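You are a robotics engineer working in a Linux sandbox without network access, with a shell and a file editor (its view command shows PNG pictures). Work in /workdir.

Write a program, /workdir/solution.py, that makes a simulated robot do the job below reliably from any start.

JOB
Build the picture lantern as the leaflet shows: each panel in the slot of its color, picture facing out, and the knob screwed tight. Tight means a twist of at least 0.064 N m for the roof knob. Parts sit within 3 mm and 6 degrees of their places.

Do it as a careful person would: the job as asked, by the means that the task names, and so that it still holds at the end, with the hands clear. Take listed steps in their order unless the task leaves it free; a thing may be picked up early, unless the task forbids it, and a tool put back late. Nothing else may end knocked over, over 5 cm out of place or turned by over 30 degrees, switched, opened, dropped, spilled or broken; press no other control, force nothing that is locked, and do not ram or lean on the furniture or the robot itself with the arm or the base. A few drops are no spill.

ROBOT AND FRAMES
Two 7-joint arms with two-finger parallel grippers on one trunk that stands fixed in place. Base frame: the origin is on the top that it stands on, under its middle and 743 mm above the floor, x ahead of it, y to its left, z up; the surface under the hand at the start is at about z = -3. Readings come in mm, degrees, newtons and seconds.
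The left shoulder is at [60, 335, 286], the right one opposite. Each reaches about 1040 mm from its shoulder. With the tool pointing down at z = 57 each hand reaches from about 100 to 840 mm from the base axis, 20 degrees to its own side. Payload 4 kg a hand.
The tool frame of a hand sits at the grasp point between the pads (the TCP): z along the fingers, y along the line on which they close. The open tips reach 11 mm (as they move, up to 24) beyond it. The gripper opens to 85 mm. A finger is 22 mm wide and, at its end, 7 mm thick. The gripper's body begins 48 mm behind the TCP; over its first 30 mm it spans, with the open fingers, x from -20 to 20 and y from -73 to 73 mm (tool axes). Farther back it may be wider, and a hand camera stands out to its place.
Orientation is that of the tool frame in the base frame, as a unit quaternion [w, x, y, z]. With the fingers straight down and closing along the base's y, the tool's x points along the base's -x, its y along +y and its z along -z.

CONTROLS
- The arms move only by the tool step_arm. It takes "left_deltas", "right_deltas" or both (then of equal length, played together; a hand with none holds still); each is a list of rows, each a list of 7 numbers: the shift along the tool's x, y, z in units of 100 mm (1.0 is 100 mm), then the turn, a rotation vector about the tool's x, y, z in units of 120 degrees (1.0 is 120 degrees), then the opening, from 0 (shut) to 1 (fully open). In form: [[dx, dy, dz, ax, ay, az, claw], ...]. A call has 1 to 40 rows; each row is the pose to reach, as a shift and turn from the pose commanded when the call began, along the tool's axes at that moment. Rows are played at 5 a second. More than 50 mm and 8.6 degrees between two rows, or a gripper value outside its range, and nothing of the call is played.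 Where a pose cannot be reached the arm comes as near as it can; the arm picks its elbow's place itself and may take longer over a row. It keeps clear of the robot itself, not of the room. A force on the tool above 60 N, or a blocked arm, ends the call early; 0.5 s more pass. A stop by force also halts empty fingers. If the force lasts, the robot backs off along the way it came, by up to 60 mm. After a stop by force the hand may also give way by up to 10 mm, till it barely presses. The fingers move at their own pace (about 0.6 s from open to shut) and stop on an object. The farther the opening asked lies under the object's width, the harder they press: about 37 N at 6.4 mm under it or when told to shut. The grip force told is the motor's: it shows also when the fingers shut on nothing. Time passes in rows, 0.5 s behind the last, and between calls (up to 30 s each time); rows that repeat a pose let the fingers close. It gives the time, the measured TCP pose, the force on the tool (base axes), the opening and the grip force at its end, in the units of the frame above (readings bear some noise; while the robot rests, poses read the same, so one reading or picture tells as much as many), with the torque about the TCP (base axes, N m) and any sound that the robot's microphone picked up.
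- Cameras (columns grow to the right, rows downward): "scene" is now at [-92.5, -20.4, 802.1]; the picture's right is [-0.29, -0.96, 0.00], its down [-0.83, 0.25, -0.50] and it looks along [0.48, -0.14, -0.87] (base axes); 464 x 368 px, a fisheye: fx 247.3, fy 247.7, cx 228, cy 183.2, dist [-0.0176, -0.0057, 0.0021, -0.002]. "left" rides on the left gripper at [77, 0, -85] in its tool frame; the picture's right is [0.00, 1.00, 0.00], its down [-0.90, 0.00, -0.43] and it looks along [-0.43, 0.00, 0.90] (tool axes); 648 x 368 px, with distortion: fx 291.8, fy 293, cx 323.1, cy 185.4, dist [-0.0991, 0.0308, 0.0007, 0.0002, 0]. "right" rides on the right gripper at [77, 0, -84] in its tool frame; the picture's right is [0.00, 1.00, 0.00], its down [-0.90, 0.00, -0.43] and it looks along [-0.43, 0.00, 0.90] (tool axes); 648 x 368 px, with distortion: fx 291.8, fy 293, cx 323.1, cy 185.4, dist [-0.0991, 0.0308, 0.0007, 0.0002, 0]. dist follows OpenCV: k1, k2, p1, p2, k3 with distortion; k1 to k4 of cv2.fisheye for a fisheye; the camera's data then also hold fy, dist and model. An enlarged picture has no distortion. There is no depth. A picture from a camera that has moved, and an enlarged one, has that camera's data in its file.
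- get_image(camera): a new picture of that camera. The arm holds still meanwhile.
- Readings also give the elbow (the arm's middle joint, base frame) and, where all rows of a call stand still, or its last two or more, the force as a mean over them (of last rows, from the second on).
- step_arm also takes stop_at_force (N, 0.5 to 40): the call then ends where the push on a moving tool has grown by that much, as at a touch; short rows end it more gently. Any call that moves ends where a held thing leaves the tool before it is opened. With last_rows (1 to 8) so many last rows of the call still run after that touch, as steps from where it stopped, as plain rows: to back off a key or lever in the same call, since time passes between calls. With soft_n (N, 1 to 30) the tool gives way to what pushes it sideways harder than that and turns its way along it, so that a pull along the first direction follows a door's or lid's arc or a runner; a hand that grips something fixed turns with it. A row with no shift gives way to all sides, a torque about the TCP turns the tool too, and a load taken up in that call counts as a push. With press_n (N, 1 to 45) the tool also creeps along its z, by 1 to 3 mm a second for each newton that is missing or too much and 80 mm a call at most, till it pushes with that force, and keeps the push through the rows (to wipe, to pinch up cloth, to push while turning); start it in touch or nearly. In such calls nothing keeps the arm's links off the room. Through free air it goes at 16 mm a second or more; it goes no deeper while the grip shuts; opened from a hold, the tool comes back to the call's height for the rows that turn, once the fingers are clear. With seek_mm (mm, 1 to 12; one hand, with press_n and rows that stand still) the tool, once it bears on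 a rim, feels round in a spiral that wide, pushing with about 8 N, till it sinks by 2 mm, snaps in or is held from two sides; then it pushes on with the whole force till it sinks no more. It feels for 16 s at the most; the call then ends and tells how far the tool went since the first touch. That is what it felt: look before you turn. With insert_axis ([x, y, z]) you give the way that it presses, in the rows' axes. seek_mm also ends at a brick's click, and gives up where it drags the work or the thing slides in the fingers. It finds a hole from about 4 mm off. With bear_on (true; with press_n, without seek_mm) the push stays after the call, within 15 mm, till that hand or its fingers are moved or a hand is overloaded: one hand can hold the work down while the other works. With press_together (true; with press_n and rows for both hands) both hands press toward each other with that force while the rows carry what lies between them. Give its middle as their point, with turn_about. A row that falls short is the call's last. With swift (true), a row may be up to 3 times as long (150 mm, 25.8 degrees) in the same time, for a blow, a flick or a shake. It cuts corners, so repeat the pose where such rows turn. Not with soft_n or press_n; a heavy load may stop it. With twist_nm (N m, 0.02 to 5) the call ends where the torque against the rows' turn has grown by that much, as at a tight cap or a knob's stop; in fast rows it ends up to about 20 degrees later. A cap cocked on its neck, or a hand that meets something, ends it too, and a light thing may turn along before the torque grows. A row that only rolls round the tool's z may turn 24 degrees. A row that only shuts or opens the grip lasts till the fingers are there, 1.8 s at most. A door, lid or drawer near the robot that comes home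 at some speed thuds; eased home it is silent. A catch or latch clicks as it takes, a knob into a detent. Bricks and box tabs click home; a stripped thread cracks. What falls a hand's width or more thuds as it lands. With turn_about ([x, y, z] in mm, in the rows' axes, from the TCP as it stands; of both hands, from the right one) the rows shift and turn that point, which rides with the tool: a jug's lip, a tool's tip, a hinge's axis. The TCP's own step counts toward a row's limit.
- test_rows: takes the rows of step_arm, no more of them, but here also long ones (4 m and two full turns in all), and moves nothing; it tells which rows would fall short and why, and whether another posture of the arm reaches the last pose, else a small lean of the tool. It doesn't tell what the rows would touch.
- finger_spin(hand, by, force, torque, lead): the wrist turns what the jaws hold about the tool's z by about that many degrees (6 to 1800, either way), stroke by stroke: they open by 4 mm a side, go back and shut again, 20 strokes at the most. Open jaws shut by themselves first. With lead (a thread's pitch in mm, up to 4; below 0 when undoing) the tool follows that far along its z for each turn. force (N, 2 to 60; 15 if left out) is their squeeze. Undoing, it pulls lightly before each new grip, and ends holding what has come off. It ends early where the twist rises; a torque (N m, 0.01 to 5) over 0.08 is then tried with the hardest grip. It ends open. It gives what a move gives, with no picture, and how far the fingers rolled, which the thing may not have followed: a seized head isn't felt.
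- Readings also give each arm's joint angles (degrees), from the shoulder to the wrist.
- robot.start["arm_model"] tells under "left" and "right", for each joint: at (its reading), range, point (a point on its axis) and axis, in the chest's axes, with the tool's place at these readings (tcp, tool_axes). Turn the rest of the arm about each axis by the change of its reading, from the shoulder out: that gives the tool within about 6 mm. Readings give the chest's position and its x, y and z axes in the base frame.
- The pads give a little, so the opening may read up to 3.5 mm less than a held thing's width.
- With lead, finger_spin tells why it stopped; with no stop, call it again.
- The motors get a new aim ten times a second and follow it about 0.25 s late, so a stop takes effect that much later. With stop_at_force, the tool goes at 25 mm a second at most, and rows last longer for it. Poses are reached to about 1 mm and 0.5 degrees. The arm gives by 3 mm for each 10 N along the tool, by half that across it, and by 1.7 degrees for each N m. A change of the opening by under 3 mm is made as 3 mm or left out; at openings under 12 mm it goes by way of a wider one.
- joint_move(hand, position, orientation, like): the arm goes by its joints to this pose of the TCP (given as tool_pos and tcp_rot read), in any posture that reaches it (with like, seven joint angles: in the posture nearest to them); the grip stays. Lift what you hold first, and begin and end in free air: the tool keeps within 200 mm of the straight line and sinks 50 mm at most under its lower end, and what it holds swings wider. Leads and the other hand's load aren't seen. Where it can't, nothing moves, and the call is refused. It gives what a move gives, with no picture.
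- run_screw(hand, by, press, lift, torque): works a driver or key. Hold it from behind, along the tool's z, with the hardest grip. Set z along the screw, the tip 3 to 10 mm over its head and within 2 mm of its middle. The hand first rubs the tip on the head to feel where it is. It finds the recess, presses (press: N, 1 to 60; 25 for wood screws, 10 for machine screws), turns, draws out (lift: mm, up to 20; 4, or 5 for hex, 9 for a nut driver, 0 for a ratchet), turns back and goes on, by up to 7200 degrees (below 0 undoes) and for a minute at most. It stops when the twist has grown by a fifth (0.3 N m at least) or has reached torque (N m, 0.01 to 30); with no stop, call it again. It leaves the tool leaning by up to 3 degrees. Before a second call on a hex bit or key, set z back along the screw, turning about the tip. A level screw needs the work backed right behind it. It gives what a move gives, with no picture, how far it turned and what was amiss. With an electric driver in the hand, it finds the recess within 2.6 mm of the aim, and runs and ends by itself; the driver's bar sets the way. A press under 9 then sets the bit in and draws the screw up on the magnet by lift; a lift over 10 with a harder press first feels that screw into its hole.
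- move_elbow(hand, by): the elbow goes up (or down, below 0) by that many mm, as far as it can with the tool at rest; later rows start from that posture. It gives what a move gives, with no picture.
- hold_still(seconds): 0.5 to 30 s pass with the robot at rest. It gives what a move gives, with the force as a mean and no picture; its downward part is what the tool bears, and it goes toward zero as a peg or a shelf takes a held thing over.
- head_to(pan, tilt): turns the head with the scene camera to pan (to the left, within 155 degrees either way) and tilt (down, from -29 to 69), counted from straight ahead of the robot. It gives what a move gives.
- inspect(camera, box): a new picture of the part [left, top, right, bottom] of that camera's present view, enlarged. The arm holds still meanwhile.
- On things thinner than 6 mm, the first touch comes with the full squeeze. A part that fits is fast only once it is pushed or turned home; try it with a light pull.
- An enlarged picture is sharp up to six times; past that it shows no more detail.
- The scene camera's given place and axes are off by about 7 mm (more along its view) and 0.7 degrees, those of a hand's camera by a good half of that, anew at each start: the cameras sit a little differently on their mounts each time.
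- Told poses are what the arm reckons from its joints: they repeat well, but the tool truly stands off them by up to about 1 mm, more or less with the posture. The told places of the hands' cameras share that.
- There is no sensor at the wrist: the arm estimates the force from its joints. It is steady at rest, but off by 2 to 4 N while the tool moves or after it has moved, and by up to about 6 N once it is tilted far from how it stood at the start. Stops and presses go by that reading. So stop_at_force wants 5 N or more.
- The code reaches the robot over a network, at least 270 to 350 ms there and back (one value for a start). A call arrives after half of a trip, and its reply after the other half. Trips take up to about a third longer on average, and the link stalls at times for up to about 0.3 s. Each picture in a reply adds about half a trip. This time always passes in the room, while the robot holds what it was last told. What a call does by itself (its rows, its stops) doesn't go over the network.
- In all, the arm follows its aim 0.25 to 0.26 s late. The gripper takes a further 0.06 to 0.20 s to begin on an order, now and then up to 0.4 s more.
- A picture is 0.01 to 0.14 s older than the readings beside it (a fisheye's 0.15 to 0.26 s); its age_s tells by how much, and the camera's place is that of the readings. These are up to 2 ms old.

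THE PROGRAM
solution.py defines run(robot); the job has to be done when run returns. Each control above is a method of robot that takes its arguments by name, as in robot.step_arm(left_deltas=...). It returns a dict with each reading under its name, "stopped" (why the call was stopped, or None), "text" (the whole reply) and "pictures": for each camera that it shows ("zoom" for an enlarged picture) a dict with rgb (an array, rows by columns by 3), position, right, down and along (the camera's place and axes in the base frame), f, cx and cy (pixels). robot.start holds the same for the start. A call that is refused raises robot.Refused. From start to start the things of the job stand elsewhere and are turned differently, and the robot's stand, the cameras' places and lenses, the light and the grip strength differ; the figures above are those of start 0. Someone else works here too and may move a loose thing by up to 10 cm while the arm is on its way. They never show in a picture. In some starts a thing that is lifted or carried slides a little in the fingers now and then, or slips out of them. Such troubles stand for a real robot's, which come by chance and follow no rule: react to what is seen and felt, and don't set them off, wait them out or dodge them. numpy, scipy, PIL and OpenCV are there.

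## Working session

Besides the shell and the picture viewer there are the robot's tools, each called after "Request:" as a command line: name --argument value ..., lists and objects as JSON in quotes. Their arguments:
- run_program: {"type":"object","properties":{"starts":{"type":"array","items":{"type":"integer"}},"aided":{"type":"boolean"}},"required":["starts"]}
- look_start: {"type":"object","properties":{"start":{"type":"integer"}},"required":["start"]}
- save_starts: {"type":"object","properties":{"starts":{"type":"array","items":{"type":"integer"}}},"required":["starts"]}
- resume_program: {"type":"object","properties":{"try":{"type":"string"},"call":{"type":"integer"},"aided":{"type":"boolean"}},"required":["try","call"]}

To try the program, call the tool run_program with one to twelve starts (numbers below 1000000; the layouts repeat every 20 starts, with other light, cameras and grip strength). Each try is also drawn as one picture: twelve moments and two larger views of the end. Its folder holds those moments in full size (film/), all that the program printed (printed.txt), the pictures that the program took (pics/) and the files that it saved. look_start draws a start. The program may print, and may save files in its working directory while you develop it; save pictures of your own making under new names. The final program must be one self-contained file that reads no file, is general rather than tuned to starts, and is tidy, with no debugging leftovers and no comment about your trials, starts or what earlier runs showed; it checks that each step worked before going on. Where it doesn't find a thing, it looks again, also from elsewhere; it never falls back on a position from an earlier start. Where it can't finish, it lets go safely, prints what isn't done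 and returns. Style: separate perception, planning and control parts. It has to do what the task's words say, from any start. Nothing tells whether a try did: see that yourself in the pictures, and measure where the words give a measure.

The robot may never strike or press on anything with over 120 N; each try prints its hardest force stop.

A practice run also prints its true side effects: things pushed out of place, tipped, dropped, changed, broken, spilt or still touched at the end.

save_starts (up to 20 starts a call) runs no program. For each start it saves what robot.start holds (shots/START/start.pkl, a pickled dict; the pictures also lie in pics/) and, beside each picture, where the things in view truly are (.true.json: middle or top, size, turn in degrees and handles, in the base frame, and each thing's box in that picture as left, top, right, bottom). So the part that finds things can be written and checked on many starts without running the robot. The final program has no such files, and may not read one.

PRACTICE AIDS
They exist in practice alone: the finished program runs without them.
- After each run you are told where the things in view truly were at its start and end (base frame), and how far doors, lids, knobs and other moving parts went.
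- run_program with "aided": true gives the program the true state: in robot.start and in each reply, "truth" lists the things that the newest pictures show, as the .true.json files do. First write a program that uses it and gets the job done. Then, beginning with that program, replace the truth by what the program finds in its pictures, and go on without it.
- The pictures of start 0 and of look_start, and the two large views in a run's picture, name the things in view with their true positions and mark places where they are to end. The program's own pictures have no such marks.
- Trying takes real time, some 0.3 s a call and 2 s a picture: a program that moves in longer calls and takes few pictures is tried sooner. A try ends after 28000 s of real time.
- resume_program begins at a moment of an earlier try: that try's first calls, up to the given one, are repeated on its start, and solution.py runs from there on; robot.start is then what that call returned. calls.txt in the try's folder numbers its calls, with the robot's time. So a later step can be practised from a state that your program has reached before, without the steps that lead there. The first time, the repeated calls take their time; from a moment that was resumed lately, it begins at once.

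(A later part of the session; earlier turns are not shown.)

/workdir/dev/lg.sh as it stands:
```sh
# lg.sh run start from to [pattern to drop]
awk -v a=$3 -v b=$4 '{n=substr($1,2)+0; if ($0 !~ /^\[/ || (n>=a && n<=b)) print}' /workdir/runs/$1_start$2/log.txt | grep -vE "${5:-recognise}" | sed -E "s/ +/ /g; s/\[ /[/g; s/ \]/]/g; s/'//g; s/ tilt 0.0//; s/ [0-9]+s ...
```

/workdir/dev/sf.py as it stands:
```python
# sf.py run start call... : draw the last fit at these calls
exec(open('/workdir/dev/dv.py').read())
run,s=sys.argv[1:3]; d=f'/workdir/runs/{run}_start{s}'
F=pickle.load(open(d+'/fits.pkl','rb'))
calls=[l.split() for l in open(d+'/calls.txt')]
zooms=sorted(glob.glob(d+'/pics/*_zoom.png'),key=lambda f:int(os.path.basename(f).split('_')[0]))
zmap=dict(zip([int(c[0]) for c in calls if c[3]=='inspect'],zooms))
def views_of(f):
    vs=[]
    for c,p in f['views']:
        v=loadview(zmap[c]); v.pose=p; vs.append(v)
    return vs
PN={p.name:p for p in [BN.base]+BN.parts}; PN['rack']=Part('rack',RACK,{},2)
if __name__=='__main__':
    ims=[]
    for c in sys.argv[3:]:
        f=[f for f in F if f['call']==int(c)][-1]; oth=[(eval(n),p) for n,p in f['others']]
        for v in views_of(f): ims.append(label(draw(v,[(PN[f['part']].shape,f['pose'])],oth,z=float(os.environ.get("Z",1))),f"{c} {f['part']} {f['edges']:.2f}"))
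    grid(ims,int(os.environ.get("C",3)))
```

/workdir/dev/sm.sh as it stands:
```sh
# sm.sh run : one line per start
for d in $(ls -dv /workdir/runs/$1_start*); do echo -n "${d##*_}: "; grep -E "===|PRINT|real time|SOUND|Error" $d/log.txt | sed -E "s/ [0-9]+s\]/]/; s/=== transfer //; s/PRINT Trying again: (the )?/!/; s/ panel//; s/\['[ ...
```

Request:
run_program --starts '[21,40,42,43,44,45,46,47,49,57]'

```text
start 21: the program ran to its end; ended at 1035 s after 469 calls; force stops 0; side effects: none; picture: runs/027_start21/film.png
truly, at the start (base frame, mm): tulip panel middle [360.0, -32.0, 45.0], turned -93.0 degrees; sun panel middle [377.0, 283.0, 45.0], turned -93.0 degrees; leaf panel middle [372.0, 178.0, 45.0], turned -93.0 degrees; snowflake panel middle [354.0, -137.0, 45.0], turned -93.0 degrees; battery tea light middle [245.0, 301.0, 23.0], turned 66.0 degrees; lantern roof middle [196.0, -56.0, 31.0], turned -150.0 degrees; roof knob middle [145.0, -202.0, 9.0], turned -42.0 degrees; lantern leaflet middle [571.0, 51.0, 129.0], turned -99.0 degrees; lantern board middle [298.0, 77.0, 7.0], turned -93.0 degrees; lantern base middle [248.0, 79.0, 14.0], turned -93.0 degrees; yellow t-shirt middle [450.0, 506.0, 30.0], its own corners (two of the hem, then the upper outer ends) [[453.0, 440.0, -2.0], [451.0, 489.0, -2.0], [552.0, 534.0, -2.0], [375.0, 456.0, -2.0]], the middle of its top edge [468.0, 584.0, -2.0], 19% lying open; folded yellow t-shirt middle [420.0, -372.0, 36.0], turned -92.0 degrees; folded yellow t-shirt middle [430.0, -381.0, 15.0], turned -94.0 degrees
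truly, at the end (base frame, mm): tulip panel middle [210.0, 82.0, 49.0], turned -94.0 degrees; sun panel middle [244.0, 42.0, 49.0], turned -4.0 degrees; leaf panel middle [285.0, 77.0, 49.0], turned 86.0 degrees; snowflake panel middle [250.0, 117.0, 49.0], turned 176.0 degrees; battery tea light middle [248.0, 80.0, 36.0], turned 49.0 degrees; lantern roof middle [247.0, 80.0, 106.0], turned -94.0 degrees; roof knob middle [247.0, 80.0, 137.0], turned -122.0 degrees; yellow t-shirt middle [450.0, 506.0, 30.0], its own corners (two of the hem, then the upper outer ends) [[453.0, 440.0, -2.0], [451.0, 489.0, -2.0], [552.0, 534.0, -2.0], [375.0, 456.0, -2.0]], the middle of its top edge [468.0, 584.0, -2.0], 19% lying open; folded yellow t-shirt middle [420.0, -372.0, 36.0], turned -92.0 degrees; folded yellow t-shirt middle [430.0, -381.0, 15.0], turned -94.0 degrees; shirts board middle [419.0, -376.0, 1.0], turned -93.0 degrees
Trying again: the tea light has moved.

start 40: the program ran to its end; ended at 986 s after 460 calls; force stops 0; side effects: none; picture: runs/027_start40/film.png
truly, at the start (base frame, mm): tulip panel middle [405.0, -151.0, 46.0], turned -91.0 degrees; sun panel middle [411.0, 164.0, 46.0], turned -91.0 degrees; leaf panel middle [409.0, 59.0, 46.0], turned -91.0 degrees; snowflake panel middle [403.0, -256.0, 46.0], turned -91.0 degrees; battery tea light middle [305.0, 162.0, 24.0], turned -108.0 degrees; lantern roof middle [206.0, -219.0, 31.0], turned -164.0 degrees; roof knob middle [311.0, -136.0, 18.0], turned -159.0 degrees; lantern leaflet middle [624.0, -12.0, 130.0], turned -95.0 degrees; folded yellow t-shirt middle [477.0, -489.0, 37.0], turned -90.0 degrees; folded yellow t-shirt middle [488.0, -497.0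, 16.0], turned -92.0 degrees; shirts board middle [476.0, -492.0, 2.0], turned -91.0 degrees; lantern board middle [339.0, -45.0, 8.0], turned -91.0 degrees; yellow t-shirt middle [476.0, 390.0, 31.0], its own corners (two of the hem, then the upper outer ends) [[481.0, 324.0, -1.0], [477.0, 373.0, -1.0], [576.0, 422.0, -1.0], [402.0, 337.0, -1.0]], the middle of its top edge [490.0, 468.0, -1.0], 19% lying open; lantern base middle [289.0, -44.0, 15.0], turned -91.0 degrees
truly, at the end (base frame, mm): tulip panel middle [252.0, -43.0, 50.0], turned -92.0 degrees; sun panel middle [288.0, -81.0, 50.0], turned -2.0 degrees; leaf panel middle [326.0, -45.0, 50.0], turned 88.0 degrees; snowflake panel middle [290.0, -7.0, 50.0], turned 178.0 degrees; battery tea light middle [289.0, -44.0, 37.0], turned -133.0 degrees; lantern roof middle [289.0, -44.0, 107.0], turned 178.0 degrees; roof knob middle [289.0, -44.0, 138.0], turned 163.0 degrees; folded yellow t-shirt middle [477.0, -489.0, 37.0], turned -90.0 degrees; yellow t-shirt middle [476.0, 390.0, 31.0], its own corners (two of the hem, then the upper outer ends) [[481.0, 324.0, -1.0], [477.0, 373.0, -1.0], [576.0, 422.0, -1.0], [402.0, 337.0, -1.0]], the middle of its top edge [490.0, 468.0, -1.0], 19% lying open; folded yellow t-shirt middle [488.0, -497.0, 16.0], turned -92.0 degrees; shirts board middle [476.0, -492.0, 2.0], turned -91.0 degrees
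Trying again: the orange panel slipped out of the fingers.

start 42: the program ran to its end; ended at 1006 s after 475 calls; force stops 0; side effects: none; picture: runs/027_start42/film.png
truly, at the start (base frame, mm): tulip panel middle [406.0, -70.0, 46.0], turned -87.0 degrees; sun panel middle [389.0, 244.0, 46.0], turned -87.0 degrees; leaf panel middle [394.0, 139.0, 46.0], turned -87.0 degrees; snowflake panel middle [412.0, -175.0, 46.0], turned -87.0 degrees; battery tea light middle [238.0, 146.0, 24.0], turned -141.0 degrees; lantern roof middle [251.0, -90.0, 32.0], turned 17.0 degrees; roof knob middle [317.0, -238.0, 18.0], turned 171.0 degrees; lantern leaflet middle [618.0, 126.0, 130.0], turned -90.0 degrees; lantern board middle [332.0, 31.0, 8.0], turned -87.0 degrees; lantern base middle [282.0, 28.0, 15.0], turned -87.0 degrees; folded yellow t-shirt middle [503.0, -402.0, 37.0], turned -86.0 degrees; folded yellow t-shirt middle [514.0, -409.0, 16.0], turned -88.0 degrees; shirts board middle [502.0, -405.0, 2.0], turned -87.0 degrees; yellow t-shirt middle [437.0, 474.0, 31.0], its own corners (two of the hem, then the upper outer ends) [[447.0, 409.0, -1.0], [440.0, 457.0, -1.0], [534.0, 514.0, -1.0], [367.0, 416.0, -1.0]], the middle of its top edge [446.0, 553.0, -1.0], 19% lying open
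truly, at the end (base frame, mm): tulip panel middle [244.0, 26.0, 50.0], turned -88.0 degrees; sun panel middle [283.0, -9.0, 50.0], turned 2.0 degrees; leaf panel middle [319.0, 29.0, 50.0], turned 92.0 degrees; snowflake panel middle [281.0, 66.0, 50.0], turned -178.0 degrees; lantern roof middle [282.0, 29.0, 107.0], turned 2.0 degrees; roof knob middle [282.0, 29.0, 138.0], turned 138.0 degrees; yellow t-shirt middle [437.0, 474.0, 31.0], its own corners (two of the hem, then the upper outer ends) [[447.0, 409.0, -1.0], [440.0, 457.0, -1.0], [534.0, 514.0, -1.0], [367.0, 416.0, -1.0]], the middle of its top edge [446.0, 553.0, -1.0], 19% lying open; folded yellow t-shirt middle [503.0, -402.0, 37.0], turned -86.0 degrees; folded yellow t-shirt middle [514.0, -409.0, 16.0], turned -88.0 degrees; shirts board middle [502.0, -405.0, 2.0], turned -87.0 degrees
Trying again: the tea light has moved.

start 43: the program ran to its end; ended at 922 s after 430 calls; force stops 0; side effects: none; picture: runs/027_start43/film.png
truly, at the start (base frame, mm): tulip panel middle [355.0, -26.0, 45.0], turned -97.0 degrees; sun panel middle [393.0, 287.0, 45.0], turned -97.0 degrees; leaf panel middle [380.0, 183.0, 45.0], turned -97.0 degrees; snowflake panel middle [342.0, -130.0, 45.0], turned -97.0 degrees; battery tea light middle [194.0, 285.0, 21.0], turned -150.0 degrees; lantern roof middle [259.0, -23.0, 32.0], turned -110.0 degrees; roof knob middle [158.0, -144.0, 17.0], turned 176.0 degrees; yellow t-shirt middle [481.0, 505.0, 30.0], its own corners (two of the hem, then the upper outer ends) [[479.0, 439.0, -2.0], [480.0, 488.0, -2.0], [584.0, 527.0, -2.0], [402.0, 460.0, -2.0]], the middle of its top edge [503.0, 581.0, -1.0], 19% lying open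; lantern leaflet middle [599.0, 125.0, 130.0], turned -100.0 degrees; lantern board middle [300.0, 87.0, 7.0], turned -97.0 degrees; lantern base middle [250.0, 93.0, 14.0], turned -97.0 degrees; folded yellow t-shirt middle [392.0, -369.0, 36.0], turned -96.0 degrees; folded yellow t-shirt middle [402.0, -378.0, 15.0], turned -98.0 degrees; shirts board middle [390.0, -373.0, 1.0], turned -97.0 degrees
truly, at the end (base frame, mm): tulip panel middle [213.0, 98.0, 49.0], turned -98.0 degrees; sun panel middle [245.0, 55.0, 49.0], turned -8.0 degrees; leaf panel middle [287.0, 88.0, 49.0], turned 82.0 degrees; lantern roof middle [249.0, 93.0, 107.0], turned -98.0 degrees; roof knob middle [249.0, 93.0, 137.0], turned 158.0 degrees; yellow t-shirt middle [481.0, 505.0, 30.0], its own corners (two of the hem, then the upper outer ends) [[479.0, 439.0, -2.0], [480.0, 488.0, -2.0], [584.0, 527.0, -2.0], [402.0, 460.0, -2.0]], the middle of its top edge [503.0, 581.0, -1.0], 19% lying open; folded yellow t-shirt middle [392.0, -369.0, 36.0], turned -96.0 degrees; folded yellow t-shirt middle [402.0, -378.0, 15.0], turned -98.0 degrees; shirts board middle [390.0, -373.0, 1.0], turned -97.0 degrees; lantern leaflet middle [599.0, 125.0, 130.0], turned -100.0 degrees

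start 44: the program ran to its end; ended at 1131 s after 514 calls; force stops 0; side effects: none; picture: runs/027_start44/film.png
truly, at the start (base frame, mm): tulip panel middle [385.0, 37.0, 46.0], turned -84.0 degrees; sun panel middle [351.0, 350.0, 46.0], turned -84.0 degrees; leaf panel middle [362.0, 246.0, 46.0], turned -84.0 degrees; snowflake panel middle [397.0, -67.0, 46.0], turned -84.0 degrees; battery tea light middle [280.0, 415.0, 22.0], turned -131.0 degrees; lantern roof middle [230.0, 4.0, 33.0], turned 99.0 degrees; yellow t-shirt middle [386.0, 583.0, 32.0], its own corners (two of the hem, then the upper outer ends) [[400.0, 518.0, 0.0], [390.0, 566.0, 0.0], [482.0, 627.0, -1.0], [320.0, 521.0, -1.0]], the middle of its top edge [391.0, 662.0, 0.0], 19% lying open; lantern leaflet middle [574.0, 112.0, 131.0], turned -92.0 degrees; lantern board middle [306.0, 134.0, 8.0], turned -84.0 degrees; lantern base middle [257.0, 129.0, 15.0], turned -84.0 degrees; folded yellow t-shirt middle [500.0, -289.0, 37.0], turned -82.0 degrees
truly, at the end (base frame, mm): tulip panel middle [219.0, 125.0, 50.0], turned -85.0 degrees; sun panel middle [260.0, 91.0, 50.0], turned 5.0 degrees; leaf panel middle [294.0, 132.0, 50.0], turned 95.0 degrees; battery tea light middle [256.0, 129.0, 38.0], turned -150.0 degrees; lantern roof middle [255.0, 129.0, 108.0], turned 95.0 degrees; roof knob middle [255.0, 129.0, 139.0], turned -115.0 degrees; yellow t-shirt middle [386.0, 583.0, 32.0], its own corners (two of the hem, then the upper outer ends) [[400.0, 518.0, 0.0], [390.0, 566.0, 0.0], [482.0, 627.0, -1.0], [320.0, 521.0, -1.0]], the middle of its top edge [391.0, 662.0, 0.0], 19% lying open; folded yellow t-shirt middle [500.0, -289.0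, 37.0], turned -82.0 degrees; folded yellow t-shirt middle [512.0, -295.0, 16.0], turned -85.0 degrees; shirts board middle [499.0, -292.0, 2.0], turned -84.0 degrees; lantern leaflet middle [574.0, 112.0, 131.0], turned -92.0 degrees
Trying again: the tea light slipped out of the fingers.
Trying again: the tea light slipped out of the fingers.
Trying again: the knob has moved.

start 45: the program ran to its end; ended at 1089 s after 482 calls; force stops 0; side effects: none; picture: runs/027_start45/film.png
truly, at the start (base frame, mm): tulip panel middle [355.0, -101.0, 40.0], turned -86.0 degrees; sun panel middle [331.0, 213.0, 40.0], turned -86.0 degrees; leaf panel middle [339.0, 108.0, 40.0], turned -86.0 degrees; snowflake panel middle [363.0, -206.0, 40.0], turned -86.0 degrees; battery tea light middle [192.0, 92.0, 19.0], turned 163.0 degrees; lantern roof middle [173.0, -167.0, 27.0], turned 175.0 degrees; folded yellow t-shirt middle [459.0, -431.0, 31.0], turned -84.0 degrees; folded yellow t-shirt middle [470.0, -438.0, 10.0], turned -87.0 degrees; shirts board middle [458.0, -435.0, -4.0], turned -86.0 degrees; lantern leaflet middle [536.0, -65.0, 125.0], turned -85.0 degrees; lantern board middle [279.0, -2.0, 2.0], turned -86.0 degrees; lantern base middle [229.0, -6.0, 9.0], turned -86.0 degrees; yellow t-shirt middle [374.0, 444.0, 25.0], its own corners (two of the hem, then the upper outer ends) [[385.0, 379.0, -7.0], [377.0, 427.0, -7.0], [470.0, 485.0, -7.0], [305.0, 384.0, -7.0]], the middle of its top edge [381.0, 523.0, -6.0], 19% lying open
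truly, at the end (base frame, mm): tulip panel middle [193.0, -8.0, 44.0], turned -87.0 degrees; sun panel middle [231.0, -43.0, 44.0], turned 3.0 degrees; leaf panel middle [266.0, -4.0, 44.0], turned 93.0 degrees; snowflake panel middle [227.0, 32.0, 44.0], turned -177.0 degrees; battery tea light middle [229.0, -6.0, 32.0], turned 148.0 degrees; lantern roof middle [229.0, -7.0, 102.0], turned -177.0 degrees; roof knob middle [229.0, -7.0, 132.0], turned -57.0 degrees; folded yellow t-shirt middle [459.0, -431.0, 31.0], turned -84.0 degrees; yellow t-shirt middle [374.0, 444.0, 25.0], its own corners (two of the hem, then the upper outer ends) [[385.0, 379.0, -7.0], [377.0, 427.0, -7.0], [470.0, 485.0, -7.0], [305.0, 384.0, -7.0]], the middle of its top edge [381.0, 523.0, -6.0], 19% lying open; folded yellow t-shirt middle [470.0, -438.0, 10.0], turned -87.0 degrees; shirts board middle [458.0, -435.0, -4.0], turned -86.0 degrees
Trying again: the roof slipped out of the fingers.
Trying again: the roof slipped out of the fingers.

start 46: the program ran to its end; ended at 1530 s after 748 calls; force stops 0; side effects: none; picture: runs/027_start46/film.png
truly, at the start (base frame, mm): tulip panel middle [363.0, -3.0, 46.0], turned -85.0 degrees; sun panel middle [334.0, 311.0, 46.0], turned -85.0 degrees; leaf panel middle [344.0, 207.0, 46.0], turned -85.0 degrees; snowflake panel middle [372.0, -107.0, 46.0], turned -85.0 degrees; battery tea light middle [229.0, 282.0, 24.0], turned -51.0 degrees; lantern roof middle [181.0, -28.0, 32.0], turned -165.0 degrees; roof knob middle [196.0, -141.0, 18.0], turned 17.0 degrees; lantern leaflet middle [549.0, 116.0, 130.0], turned -85.0 degrees; folded yellow t-shirt middle [471.0, -331.0, 37.0], turned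 -84.0 degrees; folded yellow t-shirt middle [482.0, -337.0, 16.0], turned -86.0 degrees; lantern board middle [286.0, 96.0, 8.0], turned -85.0 degrees; shirts board middle [470.0, -334.0, 2.0], turned -85.0 degrees; lantern base middle [236.0, 91.0, 15.0], turned -85.0 degrees; yellow t-shirt middle [374.0, 543.0, 31.0], its own corners (two of the hem, then the upper outer ends) [[387.0, 478.0, -1.0], [378.0, 526.0, -1.0], [471.0, 585.0, -1.0], [307.0, 482.0, -1.0]], the middle of its top edge [380.0, 622.0, -1.0], 19% lying open
truly, at the end (base frame, mm): tulip panel middle [198.0, 89.0, 50.0], turned -86.0 degrees; sun panel middle [238.0, 54.0, 50.0], turned 4.0 degrees; leaf panel middle [272.0, 94.0, 50.0], turned 94.0 degrees; snowflake panel middle [233.0, 129.0, 50.0], turned -176.0 degrees; lantern roof middle [236.0, 91.0, 107.0], turned -176.0 degrees; roof knob middle [236.0, 91.0, 138.0], turned 4.0 degrees; yellow t-shirt middle [373.0, 543.0, 29.0], its own corners (two of the hem, then the upper outer ends) [[387.0, 478.0, -1.0], [378.0, 526.0, -1.0], [471.0, 585.0, -1.0], [307.0, 482.0, -1.0]], the middle of its top edge [380.0, 622.0, -1.0], 19% lying open; folded yellow t-shirt middle [471.0, -331.0, 37.0], turned -84.0 degrees; folded yellow t-shirt middle [482.0, -337.0, 16.0], turned -86.0 degrees; shirts board middle [470.0, -334.0, 2.0], turned -85.0 degrees; lantern leaflet middle [549.0, 116.0, 130.0], turned -85.0 degrees
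Trying again: the orange panel did not go in.
Lowering the orange panel where it is: the orange panel is not where it should be.
Trying again: the orange panel slipped out of the fingers.

start 47: the program ran to its end; ended at 1176 s after 517 calls; force stops 0; side effects: none; picture: runs/027_start47/film.png
truly, at the start (base frame, mm): tulip panel middle [295.0, -87.0, 42.0], turned -85.0 degrees; sun panel middle [266.0, 227.0, 42.0], turned -85.0 degrees; leaf panel middle [275.0, 122.0, 42.0], turned -85.0 degrees; snowflake panel middle [304.0, -191.0, 42.0], turned -85.0 degrees; battery tea light middle [146.0, 237.0, 20.0], turned 53.0 degrees; lantern roof middle [104.0, -126.0, 28.0], turned 121.0 degrees; roof knob middle [186.0, -279.0, 6.0], turned 4.0 degrees; lantern leaflet middle [487.0, 41.0, 127.0], turned -90.0 degrees; folded yellow t-shirt middle [404.0, -415.0, 33.0], turned -83.0 degrees; folded yellow t-shirt middle [415.0, -421.0, 12.0], turned -86.0 degrees; shirts board middle [403.0, -418.0, -2.0], turned -85.0 degrees; lantern board middle [217.0, 12.0, 4.0], turned -85.0 degrees; yellow t-shirt middle [305.0, 459.0, 27.0], its own corners (two of the hem, then the upper outer ends) [[318.0, 394.0, -5.0], [309.0, 442.0, -5.0], [402.0, 501.0, -5.0], [238.0, 398.0, -5.0]], the middle of its top edge [311.0, 538.0, -4.0], 19% lying open
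truly, at the end (base frame, mm): tulip panel middle [130.0, 4.0, 46.0], turned -85.0 degrees; sun panel middle [171.0, -30.0, 46.0], turned 5.0 degrees; leaf panel middle [205.0, 11.0, 46.0], turned 95.0 degrees; snowflake panel middle [164.0, 44.0, 46.0], turned -175.0 degrees; battery tea light middle [168.0, 7.0, 33.0], turned 129.0 degrees; lantern roof middle [167.0, 8.0, 103.0], turned 95.0 degrees; roof knob middle [167.0, 8.0, 134.0], turned -70.0 degrees; folded yellow t-shirt middle [404.0, -415.0, 33.0], turned -83.0 degrees; yellow t-shirt middle [305.0, 459.0, 27.0], its own corners (two of the hem, then the upper outer ends) [[318.0, 394.0, -5.0], [309.0, 442.0, -5.0], [402.0, 501.0, -5.0], [238.0, 398.0, -5.0]], the middle of its top edge [311.0, 538.0, -4.0], 19% lying open; folded yellow t-shirt middle [415.0, -421.0, 12.0], turned -86.0 degrees; shirts board middle [403.0, -418.0, -2.0], turned -85.0 degrees
Trying again: the left hand did not get hold of the knob.

start 49: the program ran to its end; ended at 1222 s after 552 calls; force stops 0; side effects: none; picture: runs/027_start49/film.png
truly, at the start (base frame, mm): tulip panel middle [327.0, 44.0, 40.0], turned -95.0 degrees; sun panel middle [353.0, 357.0, 40.0], turned -95.0 degrees; leaf panel middle [345.0, 253.0, 40.0], turned -95.0 degrees; snowflake panel middle [318.0, -61.0, 40.0], turned -95.0 degrees; battery tea light middle [182.0, 276.0, 18.0], turned -132.0 degrees; lantern roof middle [14.0, 128.0, 18.0], turned -16.0 degrees; roof knob middle [186.0, -164.0, 3.0], turned 27.0 degrees; yellow t-shirt middle [433.0, 579.0, 25.0], its own corners (two of the hem, then the upper outer ends) [[434.0, 513.0, -7.0], [433.0, 561.0, -7.0], [535.0, 604.0, -7.0], [356.0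, 531.0, -7.0]], the middle of its top edge [452.0, 656.0, -7.0], 19% lying open; lantern leaflet middle [540.0, 193.0, 124.0], turned -86.0 degrees; lantern board middle [268.0, 154.0, 2.0], turned -95.0 degrees; lantern base middle [218.0, 158.0, 9.0], turned -95.0 degrees; folded yellow t-shirt middle [377.0, -298.0, 31.0], turned -94.0 degrees; folded yellow t-shirt middle [387.0, -307.0, 10.0], turned -96.0 degrees; shirts board middle [376.0, -302.0, -4.0], turned -95.0 degrees
truly, at the end (base frame, mm): tulip panel middle [181.0, 162.0, 44.0], turned -96.0 degrees; sun panel middle [214.0, 121.0, 44.0], turned -6.0 degrees; leaf panel middle [255.0, 154.0, 44.0], turned 84.0 degrees; lantern roof middle [218.0, 158.0, 101.0], turned -6.0 degrees; roof knob middle [218.0, 158.0, 132.0], turned 100.0 degrees; yellow t-shirt middle [433.0, 579.0, 25.0], its own corners (two of the hem, then the upper outer ends) [[434.0, 513.0, -7.0], [433.0, 561.0, -7.0], [535.0, 604.0, -7.0], [356.0, 531.0, -7.0]], the middle of its top edge [452.0, 656.0, -7.0], 19% lying open; folded yellow t-shirt middle [377.0, -298.0, 31.0], turned -94.0 degrees; folded yellow t-shirt middle [387.0, -307.0, 10.0], turned -96.0 degrees; shirts board middle [376.0, -302.0, -4.0], turned -95.0 degrees; lantern leaflet middle [540.0, 193.0, 124.0], turned -86.0 degrees
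Trying again: the knob slipped out of the fingers.

start 57: the program ran to its end; ended at 1128 s after 505 calls; force stops 0; side effects: none; picture: runs/027_start57/film.png
truly, at the start (base frame, mm): tulip panel middle [388.0, -123.0, 43.0], turned -86.0 degrees; sun panel middle [367.0, 191.0, 43.0], turned -86.0 degrees; leaf panel middle [374.0, 86.0, 43.0], turned -86.0 degrees; snowflake panel middle [396.0, -228.0, 43.0], turned -86.0 degrees; battery tea light middle [306.0, 263.0, 17.0], turned 136.0 degrees; lantern roof middle [246.0, -143.0, 29.0], turned 0.0 degrees; roof knob middle [146.0, -231.0, 7.0], turned 89.0 degrees; lantern leaflet middle [568.0, 85.0, 127.0], turned -89.0 degrees; lantern board middle [313.0, -23.0, 5.0], turned -86.0 degrees; yellow t-shirt middle [412.0, 422.0, 28.0], its own corners (two of the hem, then the upper outer ends) [[423.0, 357.0, -4.0], [415.0, 405.0, -4.0], [509.0, 462.0, -4.0], [343.0, 363.0, -4.0]], the middle of its top edge [420.0, 501.0, -4.0], 19% lying open; lantern base middle [264.0, -26.0, 12.0], turned -86.0 degrees; folded yellow t-shirt middle [489.0, -454.0, 34.0], turned -85.0 degrees; folded yellow t-shirt middle [501.0, -461.0, 13.0], turned -87.0 degrees; shirts board middle [488.0, -457.0, -1.0], turned -86.0 degrees
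truly, at the end (base frame, mm): tulip panel middle [227.0, -28.0, 47.0], turned -87.0 degrees; sun panel middle [266.0, -63.0, 47.0], turned 3.0 degrees; leaf panel middle [301.0, -24.0, 47.0], turned 93.0 degrees; snowflake panel middle [262.0, 11.0, 47.0], turned -177.0 degrees; battery tea light middle [264.0, -27.0, 34.0], turned 160.0 degrees; lantern roof middle [264.0, -26.0, 104.0], turned 4.0 degrees; roof knob middle [264.0, -26.0, 135.0], turned 35.0 degrees; yellow t-shirt middle [412.0, 422.0, 28.0], its own corners (two of the hem, then the upper outer ends) [[423.0, 357.0, -4.0], [415.0, 405.0, -4.0], [509.0, 462.0, -4.0], [343.0, 363.0, -4.0]], the middle of its top edge [420.0, 501.0, -4.0], 19% lying open; folded yellow t-shirt middle [489.0, -454.0, 34.0], turned -85.0 degrees; folded yellow t-shirt middle [501.0, -461.0, 13.0], turned -87.0 degrees; shirts board middle [488.0, -457.0, -1.0], turned -86.0 degrees
Trying again: the left hand did not get hold of the knob.
```

```bash
cd /workdir; sh dev/sm.sh 027 | grep -E "start(44|46|47|57)"; sh dev/lg.sh 027 46 105 225 "recognise|travel.*(46[0-9]|45[0-9]). 30|follow_base|lean 17|PRINT|picture_side" | sed 's/measure orange panel/m/; s/step_arm stopped in//' | cut -c1-125 | head -70
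```

```text
start44: [65]tea light [79]!tea light slipped out of the fingers.  [96]tea light [108]!tea light slipped out of the fingers.  [118]tea light [162]orange [199]blue [236]yellow [270]green [308]roof [341]knob [349]!knob has moved.  [360]roof [370]knob [514]real time 1684 cpu 175 
start46: [75]tea light [119]orange [231]!orange did not go in.  [239]PRINT Lowering the orange where it is: the orange panel [254]orange [264]!orange slipped out of the fingers.  [282]orange [305]~thud [384]orange [422]orange [465]blue [502]yellow [537]green [571]roof [606]knob [748]real time 2462 cpu 289 
start47: [69]tea light [116]orange [160]blue [195]yellow [231]green [270]roof [303]knob [320]!left hand did not get hold of the knob.  [332]roof [346]knob [364]roof [375]knob [517]real time 1712 cpu 167 
start57: [65]tea light [108]orange [146]blue [184]yellow [221]green [259]roof [293]knob [315]roof [325]knob [337]!left hand did not get hold of the knob.  [349]roof [360]knob [505]real time 1676 cpu 156 
[105] opening 46 45.5 [235.9 91.2 53.8] [-0.8, 0.8, 0.2]
[109] measure tea light [0.12 -0.22 -0.13 -0.22 -0.19 0.] [0.90/0.80, 0.93/0.91] base [235.4 91.7 5.7] yaw 5.1 
[112] travel right [411. -465. 306.] lean 0 [16 12 47 97 -9 75 32]
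[119] === transfer orange panel
[126] examine orange panel [345. 207.9 6.6] yaw -175.2 tilt 2.4 0.92/0.75 
[126] plan left final True c0.7 w 4 26 pitch 0 leans 2 0 to base [271.3 94.8 9.7] yaw 5.1
[127] travel left [340. 207. 132.] lean 2 [40 15 19 129 -6 35 -113]
[128] confirm [345.3 207.9 6.6] yaw -175.1 tilt 2.8 0.98/0.63 
[131] opening -6 3.8 [342. 206.5 77.3] [3.5, 0.5, -0.8]
[132] guide 1 short [0.15 -0.14 -0.07 -0.08 -0.08 -0.] F [1. -0.9 -1.1] w 3.8
[133] travel left [281. 96. 132.] lean 0 [29 19 -22 124 11 39 26]
[135] travel right [124. -27. 265.] lean 27 [81 -7 -17 127 28 48 105]
[138] m [9.59 -0.25 51.46 0.31 -0.43 -0.24] [0.91/1.00, 0.89/0.82] base [235.4 91.9 5.7] yaw 5.0 
[139] guide 2 short [1.02 0.6 -0.35 0.39 -0.35 -0.23] F [1.5 0. -1.4] w 3.8
[142] m [0.81 0.35 16.5 0.26 -0.31 -0.21] [0.87/1.00, 0.92/0.83] base [235.3 91.9 5.7] yaw 5.0 
[143] guide 2 short [0.05 0.39 0.61 -0.29 0.12 0.28] F [1.2 -1.7 -1.3] w 3.8
[146] m [2.87 1.51 13.61 -0.15 0.57 1.19] [0.88/1.00, 0.80/0.82] base [235.3 91.8 5.7] yaw 5.0 
[147] guide 1 short [-0.04 -0.4 -0.29 0. -0. -0.] F [1.4 -0.5 -1.7] w 3.8
[150] m [-0.59 0.07 14.38 -0.34 0.31 0.26] [0.87/1.00, 0.79/0.79] base [235.3 91.8 5.7] yaw 5.0 
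[151] guide 1 short [0.42 -0.94 -0.43 -0. -0. 0.] F [1.1 0.6 -1.6] w 3.8
[154] m [-0.22 -0.6 14.03 -0.23 0.72 0.27] [0.89/1.00, 0.76/0.84] base [235.4 91.9 5.7] yaw 5.0 
[155] guide 1 short [-0.15 0.61 0.73 -0. -0. 0.] F [2. 0.2 -2.2] w 3.8
[158] m [-0.45 -0.45 12.3 -0.37 0.59 0.38] [0.89/1.00, 0.72/0.73] base [235.3 91.9 5.7] yaw 5.0 
[159] guide 1 short [-0. -0.16 -0.2 -0.16 0.01 -0.] F [2. 0.3 -2.3] w 3.8
[162] m [-0.54 -0.47 22.68 -0.47 0.76 0.19] [0.86/1.00, 0.74/0.70] base [235.3 91.9 5.7] yaw 5.0 
[163] guide 2 short [-0.38 0.02 0.07 0.08 0.17 -0.29] F [1.7 -0.4 -1.3] w 3.8
[166] m [-0.42 -0.17 12.5 -0.18 0.13 -0.13] [0.90/1.00, 0.71/0.73] base [235.3 91.8 5.7] yaw 5.0 
[167] guide 1 short [0.02 0.2 -0.1 0. -0. 0.] F [1.4 -0.1 -1.5] w 3.8
[170] m [-0.68 -0.02 23.68 -0.06 0.21 -0.05] [0.89/1.00, 0.72/0.69] base [235.2 91.8 5.7] yaw 5.0 
[171] guide 2 short [0.3 -0.68 0.08 -0.08 -0.27 -0.21] F [1.1 0.5 -1.2] w 3.8
[174] m [0.35 -0.47 11.72 -0.11 -0.24 -0.1] [0.88/1.00, 0.72/0.72] base [235.3 91.9 5.7] yaw 5.0 
[175] guide 1 short [0.14 0.49 0.12 -0. -0. 0.16] F [1.5 -0.2 -0.7] w 3.8
[178] m [0.98 -0.11 24.67 -0.11 -0.16 -0.28] [0.88/1.00, 0.68/0.69] base [235.2 91.9 5.7] yaw 5.0 
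[179] guide 2 short [-0.26 -0.28 -0.23 -0.02 -0.08 0.2] F [1.7 0.6 -0.7] w 3.8
[182] m [-0.03 -0.3 12.66 -0.07 -0.31 0.29] [0.86/1.00, 0.75/0.76] base [235.3 91.9 5.7] yaw 5.0 
[183] guide 1 short [0.7 0.03 -0.24 -0. -0. 0.] F [2. 1.2 -1.5] w 3.8
[186] m [0.39 -0.28 22.71 -0.16 -0.13 0.35] [0.89/1.00, 0.71/0.70] base [235.3 91.8 5.7] yaw 5.0 
[187] guide 2 short [-0.99 0.63 0. 0.26 0.26 -0.29] F [2. 0.4 -1.4] w 3.8
[190] m [-1.01 1.15 12.77 0.56 0.29 -0.33] [0.88/1.00, 0.67/0.79] base [235.3 91.9 5.8] yaw 5.0 
[191] guide 1 short [-0. 0. 0.37 -0. 0. 0.16] F [2.1 0.1 -1.4] w 3.8
[194] m [-1.3 0.89 23.75 0.49 0.07 -0.07] [0.84/1.00, 0.72/0.68] base [235.2 91.9 5.8] yaw 5.0 
[195] guide 2 short [0.47 0. -0.55 0. 0.09 -0.07] F [1.7 -0.3 0.5] w 3.8
[198] m [0.42 -0.18 11.51 -0.24 0.3 -0.01] [0.88/1.00, 0.70/0.73] base [235.3 91.9 5.8] yaw 5.0 
[199] guide 1 short [-0. -0. 0.31 -0. -0. 0.] F [2.7 -0.7 -0.2] w 3.8
[202] m [0.3 -0.31 11.67 -0.25 0.37 -0.17] [0.86/1.00, 0.67/0.67] base [235.2 91.9 5.8] yaw 5.0 
[203] guide 1 short [-0.02 -0.2 0.27 0. 0. -0.] F [3.1 0.1 -1.4] w 3.8
[206] m [0.31 -0.37 11.61 -0.18 0.33 -0.12] [0.87/1.00, 0.64/0.68] base [235.3 91.9 5.8] yaw 5.0 
[207] guide 1 short [-0.29 0.13 -0.29 -0. 0. 0.] F [2. 0.2 -1.] w 3.8
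[210] m [-0.15 -0.37 12.27 -0.23 0.14 0.43] [0.90/1.00, 0.55/0.62] base [235.3 91.8 5.8] yaw 5.0 
[211] guide 1 short [0.11 0.09 0.27 -0. 0. 0.] F [1.1 0.3 -1.6] w 3.8
[214] m [-0.1 0.09 22.6 0.07 0.15 0.27] [0.88/1.00, 0.56/0.54] base [235.3 91.8 5.8] yaw 5.0 
[215] guide 2 short [0.36 -0.06 -0.6 0.13 -0.26 0.27] F [2. 0.5 -1.4] w 3.8
[218] m [0.15 -0.56 11.78 -0.3 0.54 -0.18] [0.86/1.00, 0.54/0.60] base [235.3 91.9 5.8] yaw 5.0 
[219] guide 1 short [-0.35 0.63 0.28 -0. 0. 0.] F [0.9 1.9 -2.8] w 3.8
[222] m [0.33 -0.18 21.85 -0.33 -0.12 0.11] [0.90/1.00, 0.56/0.53] base [235.3 91.8 5.8] yaw 5.0 
[223] guide 2 short [0.53 -1.52 0.15 -0.5 -0.11 0.11] F [1.4 1.4 -1.2] w 3.8
```

```bash
cd /workdir; C=3 Z=0.7 python3 dev/sf.py 027 46 142 146 218
```

```text
(no output)
```

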